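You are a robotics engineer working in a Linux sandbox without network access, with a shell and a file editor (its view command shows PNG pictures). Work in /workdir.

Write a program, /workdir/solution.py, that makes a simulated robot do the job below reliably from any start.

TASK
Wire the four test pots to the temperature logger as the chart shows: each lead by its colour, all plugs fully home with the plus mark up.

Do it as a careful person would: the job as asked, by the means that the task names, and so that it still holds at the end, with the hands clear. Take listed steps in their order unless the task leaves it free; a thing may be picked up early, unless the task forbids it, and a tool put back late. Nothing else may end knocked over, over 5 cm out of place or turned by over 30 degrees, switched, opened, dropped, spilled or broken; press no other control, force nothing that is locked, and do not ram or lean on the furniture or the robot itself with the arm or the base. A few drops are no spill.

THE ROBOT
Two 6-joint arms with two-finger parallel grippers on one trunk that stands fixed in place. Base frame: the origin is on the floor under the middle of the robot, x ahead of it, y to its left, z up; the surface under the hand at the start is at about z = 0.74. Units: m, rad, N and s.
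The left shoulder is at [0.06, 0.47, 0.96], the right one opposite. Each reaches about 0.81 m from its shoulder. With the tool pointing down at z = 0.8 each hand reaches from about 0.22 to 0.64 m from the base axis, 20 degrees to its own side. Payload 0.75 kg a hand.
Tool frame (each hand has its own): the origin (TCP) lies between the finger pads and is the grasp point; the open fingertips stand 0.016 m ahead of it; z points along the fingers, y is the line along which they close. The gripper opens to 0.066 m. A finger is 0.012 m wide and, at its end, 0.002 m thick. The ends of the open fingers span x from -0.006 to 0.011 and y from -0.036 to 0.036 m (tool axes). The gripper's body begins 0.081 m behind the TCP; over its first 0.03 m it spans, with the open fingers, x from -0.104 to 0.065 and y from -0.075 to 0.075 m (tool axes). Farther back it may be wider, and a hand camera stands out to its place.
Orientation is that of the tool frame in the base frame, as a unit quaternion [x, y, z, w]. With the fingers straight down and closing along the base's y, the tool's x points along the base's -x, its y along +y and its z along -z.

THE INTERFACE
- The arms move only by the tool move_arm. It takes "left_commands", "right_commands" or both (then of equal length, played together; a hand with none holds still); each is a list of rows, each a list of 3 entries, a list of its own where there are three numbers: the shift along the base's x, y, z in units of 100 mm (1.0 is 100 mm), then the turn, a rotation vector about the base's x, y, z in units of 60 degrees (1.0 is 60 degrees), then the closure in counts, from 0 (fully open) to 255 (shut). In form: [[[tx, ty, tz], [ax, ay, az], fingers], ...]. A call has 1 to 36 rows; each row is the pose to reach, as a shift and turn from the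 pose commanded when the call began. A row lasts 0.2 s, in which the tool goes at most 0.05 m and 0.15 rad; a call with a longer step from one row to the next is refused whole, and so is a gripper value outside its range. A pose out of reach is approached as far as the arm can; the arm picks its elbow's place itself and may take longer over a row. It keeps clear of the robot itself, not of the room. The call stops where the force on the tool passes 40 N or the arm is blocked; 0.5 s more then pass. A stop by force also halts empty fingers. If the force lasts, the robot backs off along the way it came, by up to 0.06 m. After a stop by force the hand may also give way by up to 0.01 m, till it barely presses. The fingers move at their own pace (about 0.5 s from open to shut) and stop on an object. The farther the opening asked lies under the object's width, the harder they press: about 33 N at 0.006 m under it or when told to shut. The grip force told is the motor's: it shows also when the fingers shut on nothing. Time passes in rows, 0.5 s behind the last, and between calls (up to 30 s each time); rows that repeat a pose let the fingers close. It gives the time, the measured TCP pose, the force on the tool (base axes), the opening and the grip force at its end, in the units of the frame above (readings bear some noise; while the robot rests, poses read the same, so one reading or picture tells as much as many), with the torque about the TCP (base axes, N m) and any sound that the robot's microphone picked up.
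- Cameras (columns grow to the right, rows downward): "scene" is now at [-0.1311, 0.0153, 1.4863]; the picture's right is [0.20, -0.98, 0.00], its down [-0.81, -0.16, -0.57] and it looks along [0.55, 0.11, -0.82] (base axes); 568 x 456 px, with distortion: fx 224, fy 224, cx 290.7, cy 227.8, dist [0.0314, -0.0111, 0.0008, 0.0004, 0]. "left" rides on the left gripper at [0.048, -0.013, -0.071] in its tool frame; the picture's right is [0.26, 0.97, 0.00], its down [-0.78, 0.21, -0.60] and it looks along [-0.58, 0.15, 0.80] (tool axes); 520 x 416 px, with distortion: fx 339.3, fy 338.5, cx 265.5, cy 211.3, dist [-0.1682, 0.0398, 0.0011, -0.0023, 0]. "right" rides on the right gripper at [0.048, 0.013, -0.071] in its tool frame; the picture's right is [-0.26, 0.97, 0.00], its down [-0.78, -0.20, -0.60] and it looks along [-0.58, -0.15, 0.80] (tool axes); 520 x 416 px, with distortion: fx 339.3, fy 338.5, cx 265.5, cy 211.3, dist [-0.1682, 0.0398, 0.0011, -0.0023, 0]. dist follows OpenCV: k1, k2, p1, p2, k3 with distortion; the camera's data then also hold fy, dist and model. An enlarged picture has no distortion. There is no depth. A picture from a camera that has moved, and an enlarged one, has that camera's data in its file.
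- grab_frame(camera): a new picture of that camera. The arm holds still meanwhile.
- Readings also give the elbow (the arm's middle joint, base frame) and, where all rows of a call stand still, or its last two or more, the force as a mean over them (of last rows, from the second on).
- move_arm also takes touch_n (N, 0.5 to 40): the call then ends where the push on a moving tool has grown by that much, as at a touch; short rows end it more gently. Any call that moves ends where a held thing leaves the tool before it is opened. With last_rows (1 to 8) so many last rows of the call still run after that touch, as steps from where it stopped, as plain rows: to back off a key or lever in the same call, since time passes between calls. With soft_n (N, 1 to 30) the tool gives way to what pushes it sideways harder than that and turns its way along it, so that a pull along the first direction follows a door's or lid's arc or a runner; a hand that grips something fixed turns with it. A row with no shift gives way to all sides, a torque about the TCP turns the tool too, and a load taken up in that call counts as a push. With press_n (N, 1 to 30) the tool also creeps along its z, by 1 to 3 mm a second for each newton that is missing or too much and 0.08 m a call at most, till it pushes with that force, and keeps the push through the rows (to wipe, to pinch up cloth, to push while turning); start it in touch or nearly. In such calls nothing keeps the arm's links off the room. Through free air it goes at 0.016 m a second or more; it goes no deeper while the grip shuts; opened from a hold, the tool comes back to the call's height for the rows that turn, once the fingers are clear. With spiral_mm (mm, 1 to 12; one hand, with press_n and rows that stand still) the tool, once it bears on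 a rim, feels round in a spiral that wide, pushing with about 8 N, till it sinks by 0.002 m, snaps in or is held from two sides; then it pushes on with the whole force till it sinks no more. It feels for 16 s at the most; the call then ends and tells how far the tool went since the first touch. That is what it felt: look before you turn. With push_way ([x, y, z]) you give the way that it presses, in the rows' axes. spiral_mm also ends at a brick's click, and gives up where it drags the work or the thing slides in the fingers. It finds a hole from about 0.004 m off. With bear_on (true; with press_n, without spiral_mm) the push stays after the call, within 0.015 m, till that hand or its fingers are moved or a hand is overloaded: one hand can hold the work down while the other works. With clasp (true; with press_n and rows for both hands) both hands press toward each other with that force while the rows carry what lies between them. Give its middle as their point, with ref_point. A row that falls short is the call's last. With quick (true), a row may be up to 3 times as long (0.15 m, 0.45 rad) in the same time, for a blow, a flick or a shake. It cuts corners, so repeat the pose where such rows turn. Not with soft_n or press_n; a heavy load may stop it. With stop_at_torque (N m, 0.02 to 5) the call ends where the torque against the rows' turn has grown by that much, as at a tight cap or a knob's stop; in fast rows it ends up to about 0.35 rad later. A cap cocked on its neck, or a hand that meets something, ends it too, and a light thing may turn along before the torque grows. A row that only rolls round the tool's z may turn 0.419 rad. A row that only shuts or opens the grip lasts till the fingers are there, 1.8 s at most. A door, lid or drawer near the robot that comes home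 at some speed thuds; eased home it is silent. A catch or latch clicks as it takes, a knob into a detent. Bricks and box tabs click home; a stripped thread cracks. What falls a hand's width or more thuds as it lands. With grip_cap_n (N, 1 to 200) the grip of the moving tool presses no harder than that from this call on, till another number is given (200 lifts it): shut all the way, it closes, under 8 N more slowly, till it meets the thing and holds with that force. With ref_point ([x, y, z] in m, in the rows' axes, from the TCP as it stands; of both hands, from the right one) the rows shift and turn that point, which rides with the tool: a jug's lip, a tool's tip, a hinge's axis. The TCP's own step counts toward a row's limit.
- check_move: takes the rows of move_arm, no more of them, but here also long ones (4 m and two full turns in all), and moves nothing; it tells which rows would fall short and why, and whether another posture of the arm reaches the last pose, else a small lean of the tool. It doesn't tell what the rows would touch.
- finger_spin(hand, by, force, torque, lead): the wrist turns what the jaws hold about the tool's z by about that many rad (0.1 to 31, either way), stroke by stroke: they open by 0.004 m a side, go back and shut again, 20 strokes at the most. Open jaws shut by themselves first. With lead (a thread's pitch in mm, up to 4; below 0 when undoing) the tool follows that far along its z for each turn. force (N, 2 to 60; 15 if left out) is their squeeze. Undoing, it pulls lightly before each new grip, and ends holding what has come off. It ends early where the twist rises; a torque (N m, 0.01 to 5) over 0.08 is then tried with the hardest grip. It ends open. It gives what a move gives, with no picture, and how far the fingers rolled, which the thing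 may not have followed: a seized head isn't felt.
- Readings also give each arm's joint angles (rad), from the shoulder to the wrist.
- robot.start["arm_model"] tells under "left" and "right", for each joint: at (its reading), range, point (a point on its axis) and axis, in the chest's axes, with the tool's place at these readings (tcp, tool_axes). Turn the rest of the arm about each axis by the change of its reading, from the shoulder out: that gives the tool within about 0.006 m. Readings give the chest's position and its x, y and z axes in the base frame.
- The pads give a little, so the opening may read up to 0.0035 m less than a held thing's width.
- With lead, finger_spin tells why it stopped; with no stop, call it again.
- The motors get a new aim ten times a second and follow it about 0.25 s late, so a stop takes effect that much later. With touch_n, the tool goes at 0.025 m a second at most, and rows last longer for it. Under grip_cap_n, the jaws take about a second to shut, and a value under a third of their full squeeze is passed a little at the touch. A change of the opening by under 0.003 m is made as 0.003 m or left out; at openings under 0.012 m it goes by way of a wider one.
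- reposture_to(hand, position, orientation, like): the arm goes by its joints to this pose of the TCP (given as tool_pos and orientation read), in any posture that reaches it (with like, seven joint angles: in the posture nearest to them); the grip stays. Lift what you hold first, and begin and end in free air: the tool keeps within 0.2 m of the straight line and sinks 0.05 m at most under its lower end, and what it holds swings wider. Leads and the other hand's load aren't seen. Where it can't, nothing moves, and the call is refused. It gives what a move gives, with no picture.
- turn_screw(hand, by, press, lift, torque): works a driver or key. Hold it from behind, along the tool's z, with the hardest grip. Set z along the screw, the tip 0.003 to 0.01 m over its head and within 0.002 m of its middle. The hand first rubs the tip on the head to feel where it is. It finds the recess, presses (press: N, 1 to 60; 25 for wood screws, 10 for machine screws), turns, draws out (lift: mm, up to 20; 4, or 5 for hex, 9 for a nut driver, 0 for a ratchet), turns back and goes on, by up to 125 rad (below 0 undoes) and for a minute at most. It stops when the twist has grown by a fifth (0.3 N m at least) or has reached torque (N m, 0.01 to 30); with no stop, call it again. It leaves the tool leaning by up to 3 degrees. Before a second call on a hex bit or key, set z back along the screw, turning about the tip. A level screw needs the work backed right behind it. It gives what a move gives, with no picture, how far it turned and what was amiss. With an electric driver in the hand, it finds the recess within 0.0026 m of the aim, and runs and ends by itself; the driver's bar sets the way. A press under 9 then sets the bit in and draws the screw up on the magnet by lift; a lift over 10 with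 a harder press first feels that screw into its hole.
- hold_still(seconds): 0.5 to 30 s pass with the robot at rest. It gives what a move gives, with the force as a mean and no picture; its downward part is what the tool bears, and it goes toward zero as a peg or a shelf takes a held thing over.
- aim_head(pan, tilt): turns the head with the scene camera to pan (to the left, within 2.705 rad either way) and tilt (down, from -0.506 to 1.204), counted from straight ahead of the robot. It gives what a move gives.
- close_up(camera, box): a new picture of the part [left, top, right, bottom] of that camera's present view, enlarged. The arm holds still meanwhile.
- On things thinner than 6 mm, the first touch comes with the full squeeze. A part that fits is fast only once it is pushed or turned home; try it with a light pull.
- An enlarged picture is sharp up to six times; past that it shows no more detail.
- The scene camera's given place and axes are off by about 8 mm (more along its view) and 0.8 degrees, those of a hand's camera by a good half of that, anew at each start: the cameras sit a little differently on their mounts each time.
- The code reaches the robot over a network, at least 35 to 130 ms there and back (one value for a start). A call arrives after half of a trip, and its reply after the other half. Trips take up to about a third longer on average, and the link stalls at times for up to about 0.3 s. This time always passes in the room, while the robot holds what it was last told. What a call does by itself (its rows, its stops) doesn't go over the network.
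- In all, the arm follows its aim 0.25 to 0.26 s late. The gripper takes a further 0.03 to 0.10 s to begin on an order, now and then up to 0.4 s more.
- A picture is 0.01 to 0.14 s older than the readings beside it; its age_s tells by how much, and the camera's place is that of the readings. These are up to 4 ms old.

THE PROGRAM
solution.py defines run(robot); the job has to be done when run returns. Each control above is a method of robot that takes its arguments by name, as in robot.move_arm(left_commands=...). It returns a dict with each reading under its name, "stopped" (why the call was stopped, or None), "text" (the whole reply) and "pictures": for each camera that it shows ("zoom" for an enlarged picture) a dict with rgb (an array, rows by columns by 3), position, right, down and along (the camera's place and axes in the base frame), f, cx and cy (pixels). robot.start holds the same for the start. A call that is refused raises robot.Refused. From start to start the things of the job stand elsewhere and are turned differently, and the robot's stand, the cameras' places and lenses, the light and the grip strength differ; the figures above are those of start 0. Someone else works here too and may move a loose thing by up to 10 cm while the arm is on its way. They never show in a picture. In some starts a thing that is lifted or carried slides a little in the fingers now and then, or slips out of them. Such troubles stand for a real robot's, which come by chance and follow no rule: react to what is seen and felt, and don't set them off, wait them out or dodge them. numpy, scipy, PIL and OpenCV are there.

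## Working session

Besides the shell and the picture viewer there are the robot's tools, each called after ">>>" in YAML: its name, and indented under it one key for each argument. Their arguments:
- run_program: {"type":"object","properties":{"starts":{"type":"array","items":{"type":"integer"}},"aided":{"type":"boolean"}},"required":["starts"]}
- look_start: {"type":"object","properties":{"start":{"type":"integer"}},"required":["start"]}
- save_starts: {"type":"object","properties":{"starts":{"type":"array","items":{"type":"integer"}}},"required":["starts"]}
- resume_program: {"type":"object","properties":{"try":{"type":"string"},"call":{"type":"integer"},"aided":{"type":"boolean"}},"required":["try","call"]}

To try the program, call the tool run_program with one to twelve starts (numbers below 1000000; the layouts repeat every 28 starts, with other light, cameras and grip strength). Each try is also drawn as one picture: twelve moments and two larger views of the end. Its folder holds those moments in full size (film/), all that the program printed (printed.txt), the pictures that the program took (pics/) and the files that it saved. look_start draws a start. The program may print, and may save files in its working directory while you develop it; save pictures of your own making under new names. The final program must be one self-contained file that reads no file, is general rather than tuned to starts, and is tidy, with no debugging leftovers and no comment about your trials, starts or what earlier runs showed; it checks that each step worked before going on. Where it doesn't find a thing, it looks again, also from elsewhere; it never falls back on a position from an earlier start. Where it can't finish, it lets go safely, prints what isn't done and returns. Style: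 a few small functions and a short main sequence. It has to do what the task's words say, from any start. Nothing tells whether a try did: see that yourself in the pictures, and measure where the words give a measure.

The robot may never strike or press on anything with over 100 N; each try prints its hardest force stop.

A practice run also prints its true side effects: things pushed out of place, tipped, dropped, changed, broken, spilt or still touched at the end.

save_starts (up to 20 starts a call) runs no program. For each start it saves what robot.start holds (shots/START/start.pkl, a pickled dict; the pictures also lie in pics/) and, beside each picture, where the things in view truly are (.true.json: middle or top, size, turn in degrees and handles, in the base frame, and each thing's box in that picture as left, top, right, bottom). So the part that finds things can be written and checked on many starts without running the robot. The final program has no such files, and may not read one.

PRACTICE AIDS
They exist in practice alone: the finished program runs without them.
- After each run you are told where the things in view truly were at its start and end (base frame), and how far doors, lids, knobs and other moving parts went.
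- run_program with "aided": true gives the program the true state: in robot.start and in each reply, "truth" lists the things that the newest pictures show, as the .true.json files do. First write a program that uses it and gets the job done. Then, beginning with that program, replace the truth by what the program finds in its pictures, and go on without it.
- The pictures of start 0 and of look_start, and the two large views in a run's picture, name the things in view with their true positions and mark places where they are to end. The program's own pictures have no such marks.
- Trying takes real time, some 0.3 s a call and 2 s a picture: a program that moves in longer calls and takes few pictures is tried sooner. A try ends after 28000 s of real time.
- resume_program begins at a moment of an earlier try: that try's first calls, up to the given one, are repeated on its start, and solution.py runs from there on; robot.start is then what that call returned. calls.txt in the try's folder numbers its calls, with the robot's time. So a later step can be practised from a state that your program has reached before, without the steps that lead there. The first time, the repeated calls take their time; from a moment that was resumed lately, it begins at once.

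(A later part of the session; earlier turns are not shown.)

```bash
cd /workdir; wc -l core.py; sed -n 1,420p core.py
```

```text
1198 core.py
"""Wires the four test pots to the temperature logger as the chart shows.

Plug and socket frames: x is the way of insertion, y left, z up; the origin lies
between the pins (holes) on the mating face, so both frames coincide when a plug is home.
"""
import contextlib
import itertools

import cv2
import numpy as np
from numpy.linalg import inv, norm
from scipy import ndimage, sparse
from scipy.optimize import least_squares
from scipy.sparse.csgraph import dijkstra

MM = 0.001
DEG = np.pi / 180
TABLE = 0.74
GRID = 2 * MM

# Plugs: body size, marks on the top face; per colour its hue, hue range and least saturation.
BODY = np.array([34.3, 25.2, 12.7]) * MM
PIN, TAIL = 14.5 * MM, 48 * MM
PLUS, MINUS = np.array([[-8.7, -5.25, 6.35], [-8.5, 5.95, 6.35]]) * MM
COLOURS = {"orange": (22, 12, 0.45), "yellow": (49, 12, 0.40),
           "green": (131, 35, 0.20), "purple": (275, 28, 0.18)}

# Leads: length, the widest span of their plugs, and the headings along the loop that they make at rest.
LEAD, SPAN = 0.45, 0.385
HALF_LOOP = np.array([-14, -54, -60, -30, 10, 40, 76, 89, 89]) * DEG
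LOOP = np.r_[HALF_LOOP, np.pi - HALF_LOOP[::-1]]

# A loose plug is turned outward by its lead: from these spans on, to these headings.
TURNING_SPANS, TURNS = [0.21, 0.27, 0.32], np.array([35, 55, 75, -75, -55, -35]) * DEG

# Sockets: place along the row, and printed marks as (y, z, area, dark) in mm.
SOCKET_HEIGHT = 40 * MM
ROW = {"pot 1": 0.310, "pot 2": 0.195, "CH 1": 0.075, "CH 2": 0.025,
       "CH 3": -0.025, "CH 4": -0.075, "pot 3": -0.195, "pot 4": -0.310}
HOLES = [(5.5, 0, 28, 1), (-5.5, 0, 21, 1)]
CHANNEL_MARKS = HOLES + [(-9.55, -14.9, 34, 0), (14.0, 21.75, 57, 0), (1.05, 21.8, 68, 0)]
POT_MARKS = HOLES + [(-10.55, -13.45, 34, 1), (17.95, -27.3, 27, 1), (9.55, -27.7, 32, 1),
                     (0.35, -28.0, 31, 1), (-8.3, -28.05, 35, 1), (-16.05, -28.0, 27, 1)]

# Where the pins are aimed in one attempt after the other, as (y, z) from where the holes are seen.
AIMS = np.array([(0, 0.2), (0, 0.9), (0, -0.6), (0.8, 0.4), (-0.8, 0.4), (0, 1.4)]) * MM

# Hand (tool frame): the fingertip's lowest corner, one finger's wedge, the edges of the body.
FINGERTIP = np.array([0.0105, 0, 0.016])
FINGER = np.array([(x, y, 0.016) for x in (-0.006, 0.011) for y in (0.0008, 0.003)]
                  + [(x, y, -0.02) for x in (-0.009, 0.017) for y in (0.0016, 0.015)])
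HAND = np.array(list(itertools.product((-0.104, -0.05, 0, 0.065), (-0.075, 0, 0.075), (-0.081, -0.111))))
FULL_GAP, NARROW_GAP = 0.066, 0.035
TILTS = np.array([2, 8, 13, 18, 22, 26, 30, 33, 36, 39, 42]) * DEG

# Arm: lengths of upper arm, forearm and hand; per joint half the dead band of its friction (rad) and its stiffness.
PLATFORM = 0.165
UPPER_ARM, FOREARM, WRIST = 0.306, 0.300, 0.200
PLAY = np.array([3, 18, 6, 3.5, 3.5, 3.5]) * 1e-3
STIFFNESS = np.array([120, 280, 340, 60, 180, 60])

# Head: pan and tilt from which the bench is looked at.
GAZES = [(0.05, 0.75), (0.2, 0.85), (-0.1, 0.65)]


class Setback(Exception):
    """A step did not work out; it may be tried again."""


def first_to_work(step, choices):
    """Tries a step with one choice after the other until it works out."""
    for choice in choices[:-1]:
        try:
            return step(choice)
        except Setback as setback:
            print(f"trying again: {setback}")
    return step(choices[-1])


# ---------------------------------------------------------------- geometry

def frame(shift=(0, 0, 0), turn=(0, 0, 0)):
    pose = np.eye(4)
    pose[:3, :3] = cv2.Rodrigues(np.array(turn, float))[0]
    pose[:3, 3] = shift
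    return pose


def apply(pose, points):
    return np.asarray(points, float) @ pose[:3, :3].T + pose[:3, 3]


def offset(start, end):
    """Shift and turn (base axes) that lead from one pose to another."""
    turn = end[:3, :3] @ start[:3, :3].T
    axis = np.array([turn[2, 1] - turn[1, 2], turn[0, 2] - turn[2, 0], turn[1, 0] - turn[0, 1]]) / 2
    angle = np.arctan2(norm(axis), (np.trace(turn) - 1) / 2)
    return np.r_[end[:3, 3] - start[:3, 3], axis * angle / max(norm(axis), 1e-12)]


def yaw(pose):
    return np.arctan2(pose[1, 0], pose[0, 0])


def raised(pose, height):
    return frame((0, 0, height)) @ pose


def from_axes(x, y, z, origin):
    pose = frame(origin)
    u, _, v = np.linalg.svd(np.column_stack([x, y, z]))
    pose[:3, :3] = u @ v
    return pose


def refine(guess, misfit, doubt, start=None):
    """The pose near `guess` with the least misfit; `doubt` is the guess's error in mm and degrees."""
    unit = np.repeat(doubt, 6 // len(doubt)) * np.repeat([MM, DEG], 3)

    def pose(step):
        return guess @ frame(*np.split(step * unit, 2))

    def residuals(step):
        errors = misfit(pose(step))
        return np.r_[np.sign(errors) * np.sqrt(4 * np.log1p(errors ** 2 / 4)), step]

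    first = np.zeros(6) if start is None else offset(np.eye(4), inv(guess) @ start) / unit
    return pose(least_squares(lambda shifted: residuals(shifted - 1), first + 1, max_nfev=30, ftol=1e-4).x - 1)


# ---------------------------------------------------------------- pictures

class View:
    """A picture with its camera's lens and pose."""

    def __init__(self, picture, pose=None):
        self.rgb = np.ascontiguousarray(picture["rgb"], np.uint8)
        self.focal = np.array([picture["f"], picture.get("fy", picture["f"])])
        self.centre = np.array([picture["cx"], picture["cy"]])
        self.dist = np.array(picture.get("dist", np.zeros(5)), float)
        self.clear = np.ones(self.rgb.shape[:2], np.uint8)
        self.pose = from_axes(*(picture[key] for key in ("right", "down", "along", "position"))) if pose is None else pose

    def project(self, points):
        local = apply(inv(self.pose), points)
        depth = np.maximum(local[..., 2], MM)
        x, y = np.clip(local[..., 0] / depth, -1.5, 1.5), np.clip(local[..., 1] / depth, -1.5, 1.5)
        k1, k2, p1, p2, k3 = self.dist
        r = x * x + y * y
        gain = 1 + r * (k1 + r * (k2 + r * k3))
        bent = [x * gain + 2 * p1 * x * y + p2 * (r + 2 * x * x),
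                y * gain + 2 * p2 * x * y + p1 * (r + 2 * y * y)]
        return np.stack(bent, -1) * self.focal + self.centre

    def at_height(self, point, height):
        """Slides a point along its line of sight to this height."""
        ray = point - self.pose[:3, 3]
        return point + ray * (height - point[2]) / ray[2]

    def sample(self, points, picture=None):
        """What the picture shows at a grid of points; zero outside it."""
        pixels = self.project(points).astype(np.float32)
        return cv2.remap(self.rgb if picture is None else picture, pixels[..., 0], pixels[..., 1], cv2.INTER_LINEAR)

    def cover(self, corners):
        """Notes that a convex thing in the foreground hides a part of the picture."""
        cv2.fillConvexPoly(self.clear, cv2.convexHull(np.round(self.project(corners)).astype(np.int32)), 0)


class Camera:
    def __init__(self, robot, name):
        self.robot, self.name = robot, name
        self.lens = robot.start["pictures"][name]

    def look(self):
        self.lens = self.robot.grab_frame(camera=self.name)["pictures"][self.name]
        return View(self.lens)

    def zoom(self, point, times, pose=None):
        """An enlarged picture around a point; `pose` is the camera's, if it has moved."""
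        whole = View(self.lens, pose)
        size = np.array(whole.rgb.shape[1::-1])
        corner = np.clip(whole.project(point) - size / times / 2, 0, size - size / times)
        box = [int(v) for v in np.r_[corner, corner + size / times]]
        return View(self.robot.close_up(camera=self.name, box=box)["pictures"]["zoom"])


def face_grid(pose, ys, zs, step):
    """Points on a pose's y-z plane, laid out as one sees it from the front (ranges in mm)."""
    y, z = np.meshgrid(np.arange(ys[1], ys[0], -step), np.arange(zs[1], zs[0], -step))
    return apply(pose, np.stack([0 * y, y, z], -1) * MM)


def disc(size):
    return cv2.getStructuringElement(cv2.MORPH_ELLIPSE, (int(size) | 1,) * 2)


def blobs(mask):
    """Label picture, then centre (column, row), area and size of each connected patch."""
    _, labels, stats, centres = cv2.connectedComponentsWithStats(mask.astype(np.uint8))
    return labels, centres[1:], stats[1:, 4], stats[1:, 2:4]


def cheapest_way(toll, start, end):
    """The cells on the cheapest way across a grid."""
    tolls, steps = toll.ravel(), toll.shape[1] * np.array([0, 1, 1, 1]) + [1, 0, -1, 1]
    edges = [(tolls[step:] + tolls[:-step]) * length for step, length in zip(steps, np.sqrt([1, 1, 2, 2]))]
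    first, last = np.ravel_multi_index(np.transpose([start, end]), toll.shape)
    onward, way = dijkstra(sparse.diags(edges, steps, format="csr"), False, last, True)[1], [first]
    while way[-1] != last:
        way.append(onward[way[-1]])
    return np.transpose(np.unravel_index(way, toll.shape))


def hsv_of(rgb):
    return cv2.cvtColor(cv2.GaussianBlur(rgb.astype(np.float32) / 255, (0, 0), 0.8), cv2.COLOR_RGB2HSV)


def tinted(hsv, hue, spread, saturation):
    return (abs(hsv[..., 0] - hue) < spread) & (hsv[..., 1] > saturation) & (hsv[..., 2] > 0.15)


# ---------------------------------------------------------------- sockets

def marks_of(socket):
    """The marks on the face that bears this socket, its own holes first."""
    if socket.startswith("pot"):
        return np.array(POT_MARKS)
    channels = sorted((ROW[name] - ROW[socket] for name in ROW if name.startswith("CH")), key=abs)
    return np.vstack([np.array(CHANNEL_MARKS) + [y / MM, 0, 0, 0] for y in channels])


def marks_seen(view, face, width, height, step=0.25):
    """Small dark and bright patches on a face, as rows of (y, z, area, dark) in mm."""
    grid = face_grid(face, (-width, width), (-height, height), step)
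    red = cv2.GaussianBlur(view.sample(grid)[..., 0].astype(np.float32), (0, 0), 1)
    hidden = view.sample(grid, view.clear) == 0
    wide, narrow = (np.ones((int(size / step) | 1,) * 2, np.uint8) for size in (10, 6))
    ground, ink = cv2.morphologyEx(red, cv2.MORPH_OPEN, narrow), cv2.dilate(red, narrow)
    masks = [(2 * red > ground + ink) & (ink > 1.5 * ground), red < 0.66 * cv2.morphologyEx(red, cv2.MORPH_CLOSE, wide)]
    found = []
    for dark, mask in enumerate(masks):
        _, centres, areas, sizes = blobs(mask | hidden)
        found += [(*([width, height] - centre * step), area * step ** 2, dark)
                  for centre, area, size in zip(centres, areas, sizes)
                  if area * step ** 2 > 8 and size.max() * step < 16 and size.max() < 1.9 * size.min()]
    return np.array(found).reshape(-1, 4)


def match(model, seen, reach):
    """Pairs of model marks and seen marks of the same kind and size within `reach` mm."""
    apart = norm(model[:, None, :2] - seen[None, :, :2], axis=2)
    alike = (model[:, None, 3] == seen[None, :, 3]) & (abs(np.log(seen[None, :, 2] / model[:, None, 2])) < 0.45)
    apart = np.where(alike, apart, np.inf)
    good = apart.min(1, initial=np.inf) < reach
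    return np.flatnonzero(good), apart[good].argmin(1) if good.any() else []


def spot_holes(view, guess, model, reach):
    """Moves the guess onto the pair of holes around which most marks fit."""
    seen = marks_seen(view, guess, reach + abs(model[:, 0]).max() + 15, reach + 40)
    options = []
    for left, right in itertools.permutations(seen[seen[:, 3] == 1], 2):
        span, middle = left[:2] - right[:2], (left[:2] + right[:2]) / 2
        if 9 < span[0] < 13.5 and abs(span[1]) < 1.6 and left[2] > right[2] and norm(middle) < reach:
            turn = np.array([[span[0], span[1]], [-span[1], span[0]]]) / 11
            placed = np.c_[model[:, :2] @ turn + middle, model[:, 2] * np.linalg.det(turn), model[:, 3]]
            fits = match(placed, seen, 2.5 + 0.06 * norm(model[:, :2], axis=1))[0]
            if 0 in fits and 1 in fits:
                options.append((2 * norm(middle) / reach - len(fits), middle, span))
    if not options:
        raise Setback("the socket's holes are not in view")
    _, middle, span = min(options, key=lambda option: option[0])
    pose = guess @ frame((0, *middle * MM), (np.arctan2(span[1], span[0]), 0, 0))
    pose[:3, 3] += (pose[:3, 3] - view.pose[:3, 3]) * (11 / norm(span) - 1)
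    return pose


def find_socket(view, guess, socket, reach, doubt):
    """The socket's pose, and how many marks bear it out."""
    model = marks_of(socket)
    pose = spot_holes(view, guess, model, reach)
    pixel = view.focal[0] * MM / norm(pose[:3, 3] - view.pose[:3, 3])
    for slack in (0.06, 0.02, 0):
        seen = marks_seen(view, pose, abs(model[:, 0]).max() + 20, 45)
        known, found = match(model, seen, 1.0 + slack * (30 + norm(model[:, :2], axis=1)))
        if len(known) < 2:
            raise Setback("the socket's marks don't fit")
        points = np.c_[np.zeros(len(known)), model[known, :2]] * MM
        pixels = view.project(apply(pose, np.c_[np.zeros(len(known)), seen[found, :2]] * MM))
        noise = np.hypot(0.2, 0.06 * pixel)
        pose = refine(guess, lambda p: (view.project(apply(p, points)) - pixels).ravel() / noise, doubt, pose)
    return pose, len(known)


def fit_holes(view, guess, doubt):
    """The socket's pose from as much of its holes' rims as the pins leave in view."""
    holes = np.array(HOLES)

    def misfit(pose, points):
        eye, points = apply(inv(pose), view.pose[:3, 3]), apply(inv(pose), points)
        on_face = (eye + (points - eye) * eye[0] / (eye[0] - points[:, :1]))[:, 1:] / MM
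        return (norm(on_face[:, None] - holes[:, :2], axis=2) - np.sqrt(holes[:, 2] / np.pi)).min(1)

    grid = face_grid(guess, (-12, 12), (-6.5, 6.5), 0.2)
    red = cv2.GaussianBlur(view.sample(grid)[..., 0].astype(np.float32), (0, 0), 1.2)
    clear = ndimage.binary_erosion(view.sample(grid, view.clear), iterations=2)
    dark = ndimage.binary_fill_holes(red < 0.66 * np.percentile(red * clear, 85))
    rims, pose = grid[dark & ~ndimage.binary_erosion(dark) & clear], guess
    for reach in (3, 1.5, 0.6):
        rim = rims[abs(misfit(pose, rims)) < reach]
        if len(rim) < 35:
            raise Setback("the socket's holes are hidden")
        pose = refine(guess, lambda p: misfit(p, rim) / reach, doubt, pose)
    return pose


# ---------------------------------------------------------------- plugs

def rounded_body(radius=1.9 * MM):
    ways = np.array([way for way in itertools.product((0, 0.5, 1), repeat=3) if max(way) == 1])
    corner = BODY / 2 - radius + radius * ways / norm(ways, axis=1)[:, None]
    return np.vstack([corner * signs for signs in itertools.product((1, -1), repeat=3)]) - [BODY[0] / 2, 0, 0]


SHELL = rounded_body()
MIDDLE = np.array([-BODY[0] / 2, 0, 0])


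def outline(corners):
    """The corners of the convex outline around some pixels, and the outward normal of each side."""
    hull = corners[cv2.convexHull(corners.astype(np.float32), returnPoints=False)[:, 0]]
    sides = np.roll(hull, -1, 0) - hull
    return hull, np.c_[sides[:, 1], -sides[:, 0]] / np.maximum(norm(sides, axis=1), 1e-9)[:, None]


def edges_near(chroma, corners, reach, count=120):
    """The pixels near an outline at which the colour falls off most steeply, where it clearly does."""
    hull, normals = outline(corners)
    ring = np.vstack([hull, hull[:1]])
    along = np.r_[0, np.cumsum(norm(np.diff(ring, axis=0), axis=1))]
    stations = (np.arange(count) + 0.5) / count * along[-1]
    points = np.stack([np.interp(stations, along, values) for values in ring.T], -1)
    rays = points[:, None] + np.arange(-reach, reach, 0.25)[:, None] * normals[np.searchsorted(along, stations) - 1, None]
    fall = -ndimage.gaussian_filter1d(ndimage.map_coordinates(chroma, rays.T[::-1], order=1, mode="nearest"), 3, 0, 1)
    steepest = fall.argmax(0)
    clear = (fall.max(0) > 0.012 * np.percentile(chroma, 99.5)) & (steepest > 0) & (steepest < len(fall) - 1)
    return rays[np.arange(count), steepest][clear]


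def plus_near(view, plug):
    """The pixel in the middle of the plus mark, as a list of one, or of none if there is no such mark."""
    x, y = np.mgrid[-5.5:5.6:0.25, -5.5:5.6:0.25]
    grid = apply(plug, PLUS + np.stack([x, y, 0 * x], -1) * MM)
    shade = cv2.GaussianBlur(view.sample(grid).max(2).astype(np.float32), (0, 0), 1)
    labels, _, areas, sizes = blobs(shade < 0.8 * cv2.morphologyEx(shade, cv2.MORPH_CLOSE, disc(18)))
    marks = np.flatnonzero((areas > 150) & (areas < 640) & (sizes.min(1) > 16))
    return np.array([view.project(grid[labels == 1 + mark].mean(0)) for mark in marks[:1]]).reshape(-1, 2)


def table_grid(xs, ys, step):
    """Points at the height of a lying plug's middle; rows run along x, columns along y."""
    x, y = np.meshgrid(np.arange(*xs, step), np.arange(*ys, step), indexing="ij")
    return np.stack([x, y, np.full_like(x, TABLE + BODY[2] / 2)], -1)


def spot_plugs(show, grid, colour, headings):
    """Rough poses of the plugs of one colour, the clearest first; `show` gives the colours seen at a grid of points."""
    low, hsv, high = (hsv_of(show(grid + [0, 0, z])) for z in (-5 * MM, 0, 5 * MM))
    tint = (tinted(low, *COLOURS[colour]) & tinted(high, *COLOURS[colour])).astype(np.float32)
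    dark = ((hsv[..., 2] < 0.45 * np.percentile(hsv[..., 2], 75)) * (1 - tint)).astype(np.float32)
    step = norm(grid[0, 1] - grid[0, 0]) / MM
    u, v = np.mgrid[-int(30 / step):int(30 / step) + 1, -int(30 / step):int(30 / step) + 1] * step
    scores = []
    for heading in headings:
        x, y = u * np.cos(heading) + v * np.sin(heading), abs(v * np.cos(heading) - u * np.sin(heading))
        body, boot = (abs(x) < 18) & (y < 12.5), (abs(x + 24) < 4) & (y < 3)
        rim = (abs(x) < 25) & (y < 19) & ~body
        scores.append(cv2.filter2D(tint, -1, body / body.sum() - 0.5 * rim / rim.sum())
                      + cv2.filter2D(dark, -1, 0.3 * boot / boot.sum()))
    best, found = np.max(scores, 0), []
    while best.max() > 0.55:
        at = np.unravel_index(best.argmax(), best.shape)
        heading = headings[np.argmax([score[at] for score in scores])]
        found.append(frame(grid[at], (0, 0, heading)) @ frame(-MIDDLE))
        best[norm(grid - grid[at], axis=2) < 0.023] = 0
    return found


def fit_plug(view, guess, colour, doubt):
    """The plug's pose from its outline and its plus mark, and whether that mark is seen."""
    pixel = view.focal[0] * MM / norm(apply(guess, MIDDLE) - view.pose[:3, 3])
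    chroma = cv2.GaussianBlur(view.rgb @ np.cos((COLOURS[colour][0] - np.array([0, 120, 240])) * DEG), (0, 0), 0.8)
    noise, pose = np.hypot(0.5, 0.08 * pixel), guess
    for reach in (6, 4, 2, 1, 0.6):
        edge = edges_near(chroma, view.project(apply(pose, SHELL)), reach * pixel + 2)
        if len(edge) < 55:
            raise Setback(f"the {colour} plug's outline is unclear")
        plus = plus_near(view, pose)[:reach < 4]

        def misfit(pose):
            hull, normals = outline(view.project(apply(pose, SHELL)))
            outside = (edge @ normals.T - (hull * normals).sum(1)).max(1)
            return np.r_[outside / 2, (plus - view.project(apply(pose, PLUS))).ravel()] / (reach * noise)

        pose = refine(guess, misfit, doubt, pose)
    return pose, len(plus) > 0


# ---------------------------------------------------------------- arms

def grasp(tilt, height=MM):
    """The tool's pose in the frame of a plug that it holds by the sides, leaning forward, the tips at this height."""
    return frame((-0.0205, 0, height - BODY[2] / 2), (0, np.pi - tilt, 0)) @ frame(-FINGERTIP)


class Arm:
    """One arm and its camera. `aim` is the commanded posture; `error` is by how much the joints are off their readings."""

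    def __init__(self, robot, side):
```

```bash
cd /workdir; sed -n 420,800p core.py
```

```text
    def __init__(self, robot, side):
        self.robot, self.side = robot, side
        model = robot.start["arm_model"][side]
        chest = from_axes(*robot.start["chest axes"], robot.start["chest position"])
        self.zero, self.range, points, axes = (np.delete(model[key], 2, 0) for key in ("at", "range", "point", "axis"))
        self.points, self.axes = apply(chest, points), axes @ chest[:3, :3].T
        self.tool = chest @ from_axes(*model["tool_axes"], model["tcp"])
        self.error = np.zeros(6)
        self.take(robot.start)
        self.aim, self.grip, self.shift, self.held = self.joints, 0, np.eye(4), None
        self.camera = Camera(robot, side)
        self.mount = self.given_mount = inv(self.pose) @ View(self.camera.lens).pose

    def take(self, reply):
        *axis, w = reply[self.side + "_orientation"]
        turn = np.array(axis) * 2 * np.arctan2(norm(axis), w) / max(norm(axis), 1e-9)
        self.locate(frame(reply[self.side + "_tool_pos"], turn), np.delete(reply[self.side + "_joint angles"], 2))
        self.gap = reply[self.side + "_finger_gap"]
        self.force = np.array(reply[self.side + "_force"])
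        self.stopped, self.heard = reply["stopped"], reply.get("heard") or ""

    def locate(self, pose, joints):
        """Works out the true posture and pose from the ones that are read."""
        self.joints = self.solve(pose, joints) + self.error
        self.pose = self.forward(self.joints)[0]

    def forward(self, joints):
        """The tool's pose at these joint angles, and its Jacobian."""
        link, axes, points = np.eye(4), [], []
        for axis, point, angle in zip(self.axes, self.points, joints - self.zero):
            axes.append(link[:3, :3] @ axis)
            points.append(apply(link, point))
            turn = frame(turn=axis * angle)
            link = link @ frame(point - apply(turn, point)) @ turn
        pose = link @ self.tool
        return pose, np.vstack([np.cross(axes, pose[:3, 3] - np.array(points)).T, np.transpose(axes)])

    def solve(self, target, joints, count=6):
        """Joint angles for a pose; with count 3, for its position alone and with the wrist as it is."""
        joints = joints.copy()
        for _ in range(40):
            pose, jacobian = self.forward(joints)
            error, jacobian = offset(pose, target)[:count], jacobian[:count, :count]
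            step = np.linalg.solve(jacobian.T @ jacobian + 1e-4 * np.eye(count), jacobian.T @ error)
            joints[:count] += step / max(1, abs(step).max() / 0.4)
            joints[2] = max(joints[2], 0.3)
            if norm(error) < 2e-5:
                break
        return joints

    def posture(self, target, near=None):
        """Joint angles for a pose, with the wrist bent the way that keeps the forearm nearly unrolled."""
        near = self.joints if near is None else near
        joints = self.solve(target, near)
        options = [joints, np.r_[joints[:3], joints[3] + np.pi, -joints[4], joints[5] + np.pi]]
        for option in options:
            option[3:] = (option[3:] + np.pi) % (2 * np.pi) - np.pi
        return min(options, key=lambda q: abs(q[3]) + 0.3 * abs(q - near).sum() + 9 * (abs(q[5]) > 2.9))

    def strain(self, pose):
        """How awkward a pose is: by a stretched elbow, a straight wrist, or the hand's nearness to the robot's platform."""
        wrist = apply(pose, (0, 0, -WRIST)) - self.points[1]
        reach, room = norm(wrist), apply(pose, HAND)[:, 0].min() - PLATFORM
        if reach > 0.597 or room < 0:
            return np.inf
        along = (reach ** 2 + UPPER_ARM ** 2 - FOREARM ** 2) / (2 * reach)
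        up = np.cross(wrist, np.cross((0, 0, 1), wrist))
        elbow = wrist * along / reach + up / norm(up) * np.sqrt(UPPER_ARM ** 2 - along ** 2)
        bend = norm(np.cross((wrist - elbow) / FOREARM, pose[:3, 2]))
        return (max(reach - 0.54, 0) / 0.02) ** 2 + (max(0.3 - bend, 0) / 0.1) ** 2 + (max(0.035 - room, 0) / 0.012) ** 2

    def send(self, aims):
        """Commands a series of postures, in rows that are short enough."""
        path = [self.aim]
        for aim in aims:
            step = offset(self.forward(path[-1])[0], self.forward(aim)[0])
            count = int(max(norm(step[:3]) / 0.04, norm(step[3:]) / 0.12)) + 1
            path += list(np.linspace(path[-1], aim, count + 1)[1:])
        for at in range(0, len(path) - 1, 36):
            start, *poses = (self.forward(aim - self.error)[0] for aim in path[at:at + 37])
            steps = [offset(start, pose) for pose in poses]
            rows = [[list(step[:3] * 10), list(step[3:] / (60 * DEG)), self.grip] for step in steps]
            self.take(self.robot.move_arm(**{self.side + "_commands": rows}))
            self.aim = self.joints if self.stopped else path[at + len(rows)]
            if self.stopped:
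                raise Setback(f"the {self.side} arm {self.stopped}")

    def move(self, *targets, pace=0.02, free=True):
        """Goes straight through the poses, each joint commanded ahead by its dead band."""
        begin, here, aims = self.joints, self.joints, [self.aim]
        for target in targets:
            first, last = here, self.posture(target, here)
            start = self.forward(first)[0]
            way = offset(start, self.forward(last)[0])
            count = int(max(norm(way[:3]) / pace, norm(way[3:]) / 0.08, abs(last - first).max() / 0.15)) + 1
            for share in np.r_[1:count, count - 0.4, count - 0.1, count] / count:
                joints = self.solve(frame(start[:3, 3] + share * way[:3]), first + share * (last - first), 3)
                moving = abs(joints - here) > 0.3e-3
                aims.append(np.where(moving, joints + np.sign(joints - here) * PLAY, aims[-1] + joints - here))
                here = joints
        self.send(aims[1:])
        if free:
            lead = aims[-1] - here
            slid = (self.joints - begin) * np.sign(lead) > 2e-3 if len(aims) < 8 else abs(lead) > 0.9 * PLAY
            self.aim = np.where(slid, self.joints + lead, self.aim)

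    def nudge(self, shift):
        self.send([self.solve(frame(shift) @ self.forward(self.aim)[0], self.aim)])

    def glide(self, aim):
        """Eases the command over to another posture."""
        count = int(abs(aim - self.aim).max() / 0.05) + 2
        self.send([self.aim + (aim - self.aim) * share / count for share in range(1, count + 1)])

    def push(self, plug, force):
        """Bears on the held plug along its pins, at a pose, with this force beyond the joints' friction."""
        joints = self.solve(plug @ inv(self.held), self.joints)
        pose, jacobian = self.forward(joints)
        way = plug[:3, 0] * np.sign(force)
        torques = jacobian.T @ np.r_[way, np.cross(plug[:3, 3] - pose[:3, 3], way)] * abs(force)
        turning = np.linalg.lstsq(jacobian, np.r_[way, 0, 0, 0], rcond=1e-3)[0]
        self.glide(joints + np.clip(turning / 0.3, -1, 1) * PLAY + torques / STIFFNESS)

    def open_to(self, gap):
        self.grip = int(round(255 * (1 - gap / FULL_GAP)))
        self.send([self.aim])

    def zoom(self, point, times):
        view = self.camera.zoom(point, times, self.pose @ self.mount)
        self.locate(view.pose @ inv(self.given_mount), self.joints - self.error)
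        view.pose = self.pose @ self.mount
        for side in (1, -1):
            view.cover(apply(self.pose, (FINGER + [0, self.gap / 2, 0]) * [1, side, 1]))
        return view

    def level(self, seen, true):
        """Learns the joints' errors, which mostly cancel at the tool's tip, from a thing whose true axes are known."""
        in_tool = inv(self.pose) @ seen
        spread = inv(self.forward(self.posture(self.over(0.35, 0.28, 0.8)))[1]) * np.repeat([3.5 * MM, 2.3 * DEG], 3)
        for _ in range(2):
            step = spread @ np.linalg.pinv(self.forward(self.joints)[1][3:] @ spread) @ offset(self.pose @ in_tool, true)[3:]
            self.error, self.joints, self.aim = self.error + step, self.joints + step, self.aim + step
            self.pose = self.forward(self.joints)[0]
        return self.pose @ in_tool

    def over(self, x, y, z):
        """The pose that points straight down at a place on this arm's own side."""
        return frame((x, y * np.sign(self.points[1, 1]), z), (0, np.pi, 0))

    def park(self):
        """Goes out of the head camera's way, high beside the bench."""
        goal = self.over(0.30, 0.54, 1.0)
        for _ in range(3):
            if norm(offset(self.pose, goal)[:3]) > 0.04:
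                self.move(goal, pace=0.03)

    def calibrate(self):
        """Finds where the hand camera truly sits, from the corners of the open fingertips."""
        views = [View(self.camera.lens), self.camera.look()]
        x, y = np.meshgrid(np.arange(-25, 28, 0.1), np.arange(12, 62, 0.1), indexing="ij")
        sums, pulls = np.zeros((3, 3)), np.zeros(3)
        for side in (1, -1):
            grid = np.stack([x * MM, side * y * MM, np.full_like(x, FINGERTIP[2])], -1)
            shade = np.max([view.sample(apply(view.pose @ inv(self.mount), grid)).max(2) for view in views], 0)
            finger, ground = np.percentile(shade, [10, 80])
            dark = cv2.morphologyEx((shade < 0.6 * finger + 0.4 * ground).astype(np.uint8), cv2.MORPH_OPEN, disc(5))
            labels, _, areas, _ = blobs(dark)
            corner = np.argmax(np.where(labels == 1 + areas.argmax(), 0.83 * x - 0.56 * y, -np.inf))
            ray = grid.reshape(-1, 3)[corner] - self.mount[:3, 3]
            across = np.eye(3) - np.outer(ray, ray) / (ray @ ray)
            sums, pulls = sums + across, pulls + across @ (FINGERTIP + [0, side * FULL_GAP / 2, 0])
        self.mount = frame(np.linalg.solve(sums, pulls) - self.mount[:3, 3]) @ self.mount


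# ---------------------------------------------------------------- the bench

def blue_row(view):
    """Roughly where the logger's front is: the place at which the blue of logger and pots fits best."""
    x, y = np.meshgrid(np.arange(0.3, 0.8, 0.005), np.arange(-0.35, 0.35, 0.005))
    places = np.stack([x, y, np.full_like(x, TABLE)], -1)

    def blue(*spots):
        rgb = np.array([view.sample(places + spot) for spot in itertools.product(*spots)]) / view.rgb.mean((0, 1))
        return np.clip((rgb[..., 2] - rgb[..., 0]) / (rgb.sum(-1) + 1e-3), 0, 0.06).mean(0)

    logger = np.linspace(-0.1, 0.1, 11)
    pots = [ROW[name] + side for name in ROW if name.startswith("pot") for side in (-0.03, 0, 0.03)]
    score = (blue([0], logger, [0.005, 0.015, 0.05, 0.09]) + blue([0.01, 0.07], logger, [0.098])
             + blue([0.04], pots, [0.07, 0.08]) - blue([-0.012, -0.03], logger, [0])
             - blue([0], [-0.125, 0.125], [0.01, 0.03, 0.05]))
    return frame(places.reshape(-1, 3)[score.argmax()] + [0, 0, SOCKET_HEIGHT])


def find_row(eye):
    """The pose of the row of sockets, in the middle of the logger's front."""
    guess = blue_row(View(eye.lens))
    view = eye.zoom(guess[:3, 3], 6)
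    pose, count = find_socket(view, guess @ frame((0, ROW["CH 2"], 0)), "CH 2", 45, (40, 3))
    if count < 14:
        raise Setback("the logger's front is not in view")
    left, right = (view.at_height(apply(pose, (0, y - ROW["CH 2"], 0)), TABLE + SOCKET_HEIGHT) for y in (0.1, -0.1))
    return frame((left + right) / 2, (0, 0, np.arctan2(right[0] - left[0], left[1] - right[1])))


def flat_chart(view):
    """The colours of the chart's leads from top to bottom, and the chart seen squarely, with 60 pixels to a line."""
    hsv, bars = hsv_of(view.rgb), {}
    for colour, tint in COLOURS.items():
        labels, _, _, sizes = blobs(tinted(hsv, *tint))
        if sizes[:, 0].max(initial=0) < 80:
            raise Setback(f"the chart's {colour} lead is not in view")
        rows, columns = np.nonzero(labels == 1 + sizes[:, 0].argmax())
        ends = np.array([columns.min(), columns.max()])
        bars[colour] = np.c_[ends, np.polyval(np.polyfit(columns, rows, 1), ends)]
    colours = sorted(bars, key=lambda colour: bars[colour][0, 1])
    square = np.array([(x, 37.0 + 60 * line) for line in range(4) for x in (120, 370)])
    warp = cv2.findHomography(np.vstack([bars[colour] for colour in colours]), square)[0]
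    return colours, cv2.warpPerspective(view.rgb[..., 0], warp, (490, 240))


def pair_off(prints, labels):
    """For each piece of print the name of the label that shows the same."""
    def likeness(names):
        return sum(cv2.matchTemplate(labels[name], piece, cv2.TM_CCOEFF_NORMED).max() for name, piece in zip(names, prints))

    second, best = sorted(itertools.permutations(labels), key=likeness)[-2:]
    if likeness(best) - likeness(second) < 0.12:
        raise Setback("the chart is hard to read")
    return best


def read_chart(eye, row):
    """For each colour the pot and the channel that the chart joins with it."""
    colours, chart = flat_chart(eye.zoom(apply(row, (0.26, 0, 0.12)), 3.2))
    around, z = np.meshgrid(np.arange(1, -1, -0.0155), np.arange(90, 35, -0.7))
    wall = np.stack([75 - 45 * np.cos(around), 45 * np.sin(around), z], -1) * MM
    number = face_grid(np.eye(4), (-28, -4), (10, 34), 0.44)
    pots, channels = {}, {}
    for middle in (0.25, 0, -0.25):
        view = eye.zoom(apply(row, (0.05, middle, 0.03)), 5)
        for name in (name for name in ROW if abs(ROW[name] - middle) < 0.1):
            labels, points = (pots, wall) if middle else (channels, number)
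            labels[name] = view.sample(apply(row, points + [0, ROW[name], 0]))[..., 0]
    lines = np.split(chart, 4)
    return dict(zip(colours, zip(pair_off([line[14:46, 12:110] for line in lines], pots),
                                 pair_off([line[12:48, 440:468] for line in lines], channels))))


class Bench:
    """The sockets and the chart, and the table as the head camera last showed it."""

    def __init__(self, robot, gaze):
        self.eye, self.gaze = Camera(robot, "scene"), None
        self.turn_head(gaze)
        self.row = find_row(self.eye)
        self.chart = read_chart(self.eye, self.row)
        self.sockets = {name: self.row @ frame((0, y, 0)) for name, y in ROW.items()}
        self.grid = table_grid((0.18, self.row[0, 3] + 0.06), (-0.6, 0.7), GRID)

    def turn_head(self, gaze):
        if gaze != self.gaze:
            self.eye.robot.aim_head(pan=gaze[0], tilt=gaze[1])
            self.eye.look()
            self.gaze = gaze

    def survey(self, gaze):
        """Maps the table: how strongly each place shows each colour, how bare it is, and where the robot hides it."""
        self.turn_head(gaze)
        self.tiles = [self.eye.zoom((self.row[0, 3] - 0.13, y, TABLE), 3.8) for y in (0.42, 0.05, -0.32)]
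        self.read_map()

    def read_map(self):
        rgb = np.max([tile.sample(self.grid) for tile in self.tiles], 0) / np.median(self.show(self.grid), (0, 1))
        hue, saturation, value = cv2.split(cv2.cvtColor(rgb.astype(np.float32), cv2.COLOR_RGB2HSV))
        self.tints = {colour: np.clip(saturation / least, 0, 1) * np.clip(2.2 - 1.6 * abs(hue - own) / spread, 0, 1)
                      for colour, (own, spread, least) in COLOURS.items()}
        self.bare = 1 - np.max([*self.tints.values(), np.clip(3 - 4 * value, 0, 1)], 0)
        shade = cv2.morphologyEx((value < 0.6).astype(np.uint8), cv2.MORPH_OPEN, np.ones((3, 41)))
        self.hidden = ndimage.binary_dilation(shade, iterations=2) & (self.grid[..., 0] < 0.35)

    def show(self, grid):
        rgb = np.max([tile.sample(grid) for tile in self.tiles], 0)
        x, y, _ = np.moveaxis(apply(inv(self.row), grid), 2, 0)
        rgb[(rgb.max(2) == 0) | (x > -0.006) & (abs(y) < 0.35)] = np.median(rgb, (0, 1))
        return rgb

    def tile(self, pose):
        return min(self.tiles, key=lambda view: norm(view.project(pose[:3, 3]) / view.rgb.shape[1::-1] - 0.5))

    def loose(self, colour, count):
        """The plugs of this colour that lie on the table, from left to right."""
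        return sorted(spot_plugs(self.show, self.grid, colour, np.arange(0, 360, 10) * DEG)[:count], key=lambda plug: -plug[1, 3])

    def holds(self, name, colour):
        """Whether a plug of this colour is at the socket."""
        x, y = np.mgrid[-55:12, -26:27]
        top = apply(self.sockets[name], np.stack([x * MM, y * MM, np.full(x.shape, BODY[2] / 2)], -1))
        tint = tinted(hsv_of(self.tile(self.sockets[name]).sample(top)), *COLOURS[colour])
        return ndimage.uniform_filter(tint.astype(float), (28, 18), mode="constant").max() > 0.7

    def clash(self, tool):
        """How far the box around the hand's body would reach into the room of logger or pots."""
        x, y, z = apply(inv(self.row) @ tool, HAND).T
        fronts = np.min([0.38 - abs(y), x + 0.005, 0.07 - z], 0)
        pots = np.min([0.38 - abs(y), abs(y) - 0.13, x - 0.02, 0.118 - z], 0)
        return max(fronts.max(), pots.max(), 0)

    def cell(self, point):
        """The cell of the map in which a point shows."""
        place = self.tile(frame(point)).at_height(point, self.grid[0, 0, 2])
        return np.clip(np.round((place - self.grid[0, 0])[:2] / GRID), 1, np.array(self.bare.shape) - 2).astype(int)

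    def trace(self, colour, plugs):
        """The cells of the map along a lead, from the one plug's front to the other's."""
        toll = np.where(self.hidden, 2, 41 - 40 * self.tints[colour] + 400 * self.bare ** 2)
        toll[:, [0, -1]] = 1e4
        fronts, middles, tails = ([self.cell(apply(plug, (x, 0, 0))) for plug in plugs] for x in (0, MIDDLE[0], -TAIL))
        for middle in middles:
            cv2.circle(toll, middle[::-1].tolist(), int(0.024 / GRID), 1e3, -1)
        first, last = (np.linspace(front, tail, int(TAIL / GRID)).round().astype(int) for front, tail in zip(fronts, tails))
        return np.vstack([first, cheapest_way(toll, *tails), last[::-1]])


# ---------------------------------------------------------------- handling

def get_bearings(arm, bench, back):
    """Looks at the whole logger with the hand camera, to relate this arm to the head camera."""
    side = np.sign(arm.points[1, 1])
    stand = bench.row @ frame((-back, 0.035 * side, 0.10), (0, 0, -15 * DEG * side))
    arm.move(stand @ frame(turn=(0, 135 * DEG, 0)), pace=0.03)
    socket = bench.sockets["CH 2"]
    seen, count = find_socket(arm.zoom(socket[:3, 3], 1), socket, "CH 2", 80, (20, 4))
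    if count < 13:
        raise Setback(f"the {arm.side} hand camera doesn't show the logger")
    arm.shift = arm.level(seen, socket) @ inv(socket)


def sight_plug(arm, guess, colour):
    """The pose of a plug that lies under the hand."""
    x, y, _ = middle = apply(guess, MIDDLE)
    view = arm.zoom(middle, 1.4)
    grid = table_grid((x - 0.06, x + 0.06), (y - 0.06, y + 0.06), 1.5 * MM) + [0, 0, middle[2] - TABLE - BODY[2] / 2]
    near = [plug for plug in spot_plugs(view.sample, grid, colour, yaw(guess) + np.arange(-15, 16, 5) * DEG)
            if norm(apply(plug, MIDDLE) - middle) < 0.025]
    if not near:
        raise Setback(f"the {colour} plug is not where it was")
    seen, plus = fit_plug(view, near[0], colour, (8, 8, 5, 2, 2, 6))
    if not plus:
        raise Setback(f"the {colour} plug doesn't show its plus mark")
    return frame(apply(seen, MIDDLE), (0, 0, yaw(seen))) @ frame(-MIDDLE)


def sight_held(arm, colour):
    """Finds how the plug sits in the fingers; gives the picture that shows it."""
    view = arm.zoom(apply(arm.pose @ arm.held, (0.004, 0, 0.004)), 1.6)
    plug, plus = fit_plug(view, arm.pose @ arm.held, colour, (3, 1, 2, 1, 5, 1))
    if not plus:
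        raise Setback(f"the {colour} plug sits badly in the fingers")
    arm.held = inv(arm.pose) @ plug
    view.cover(apply(plug, np.vstack([SHELL, [(PIN, y, 2.5 * MM) for y in (-0.008, 0.008)]])))
    return view


def pick(arm, plug, colour, hold):
    """Takes a plug by its sides."""
    arm.move(plug @ frame((-0.01, 0, 0.05)) @ hold, pace=0.03)
    for height in (0.03, 0.015):
        plug = sight_plug(arm, plug, colour)
        arm.move(raised(plug, height) @ hold)
    arm.open_to(NARROW_GAP)
    plug = sight_plug(arm, plug, colour)
    arm.move(raised(plug, 0.008) @ hold, plug @ hold, free=False)
    arm.open_to(0)
    if abs(arm.gap - BODY[1] + MM) > 1.5 * MM:
        raise Setback(f"the fingers did not close on the {colour} plug's sides")
    arm.held = inv(arm.pose) @ plug
    sight_held(arm, colour)


def carry(arm, goal, row):
    """Brings the held plug to a pose, low over the table and behind the plugs that are already in."""
```

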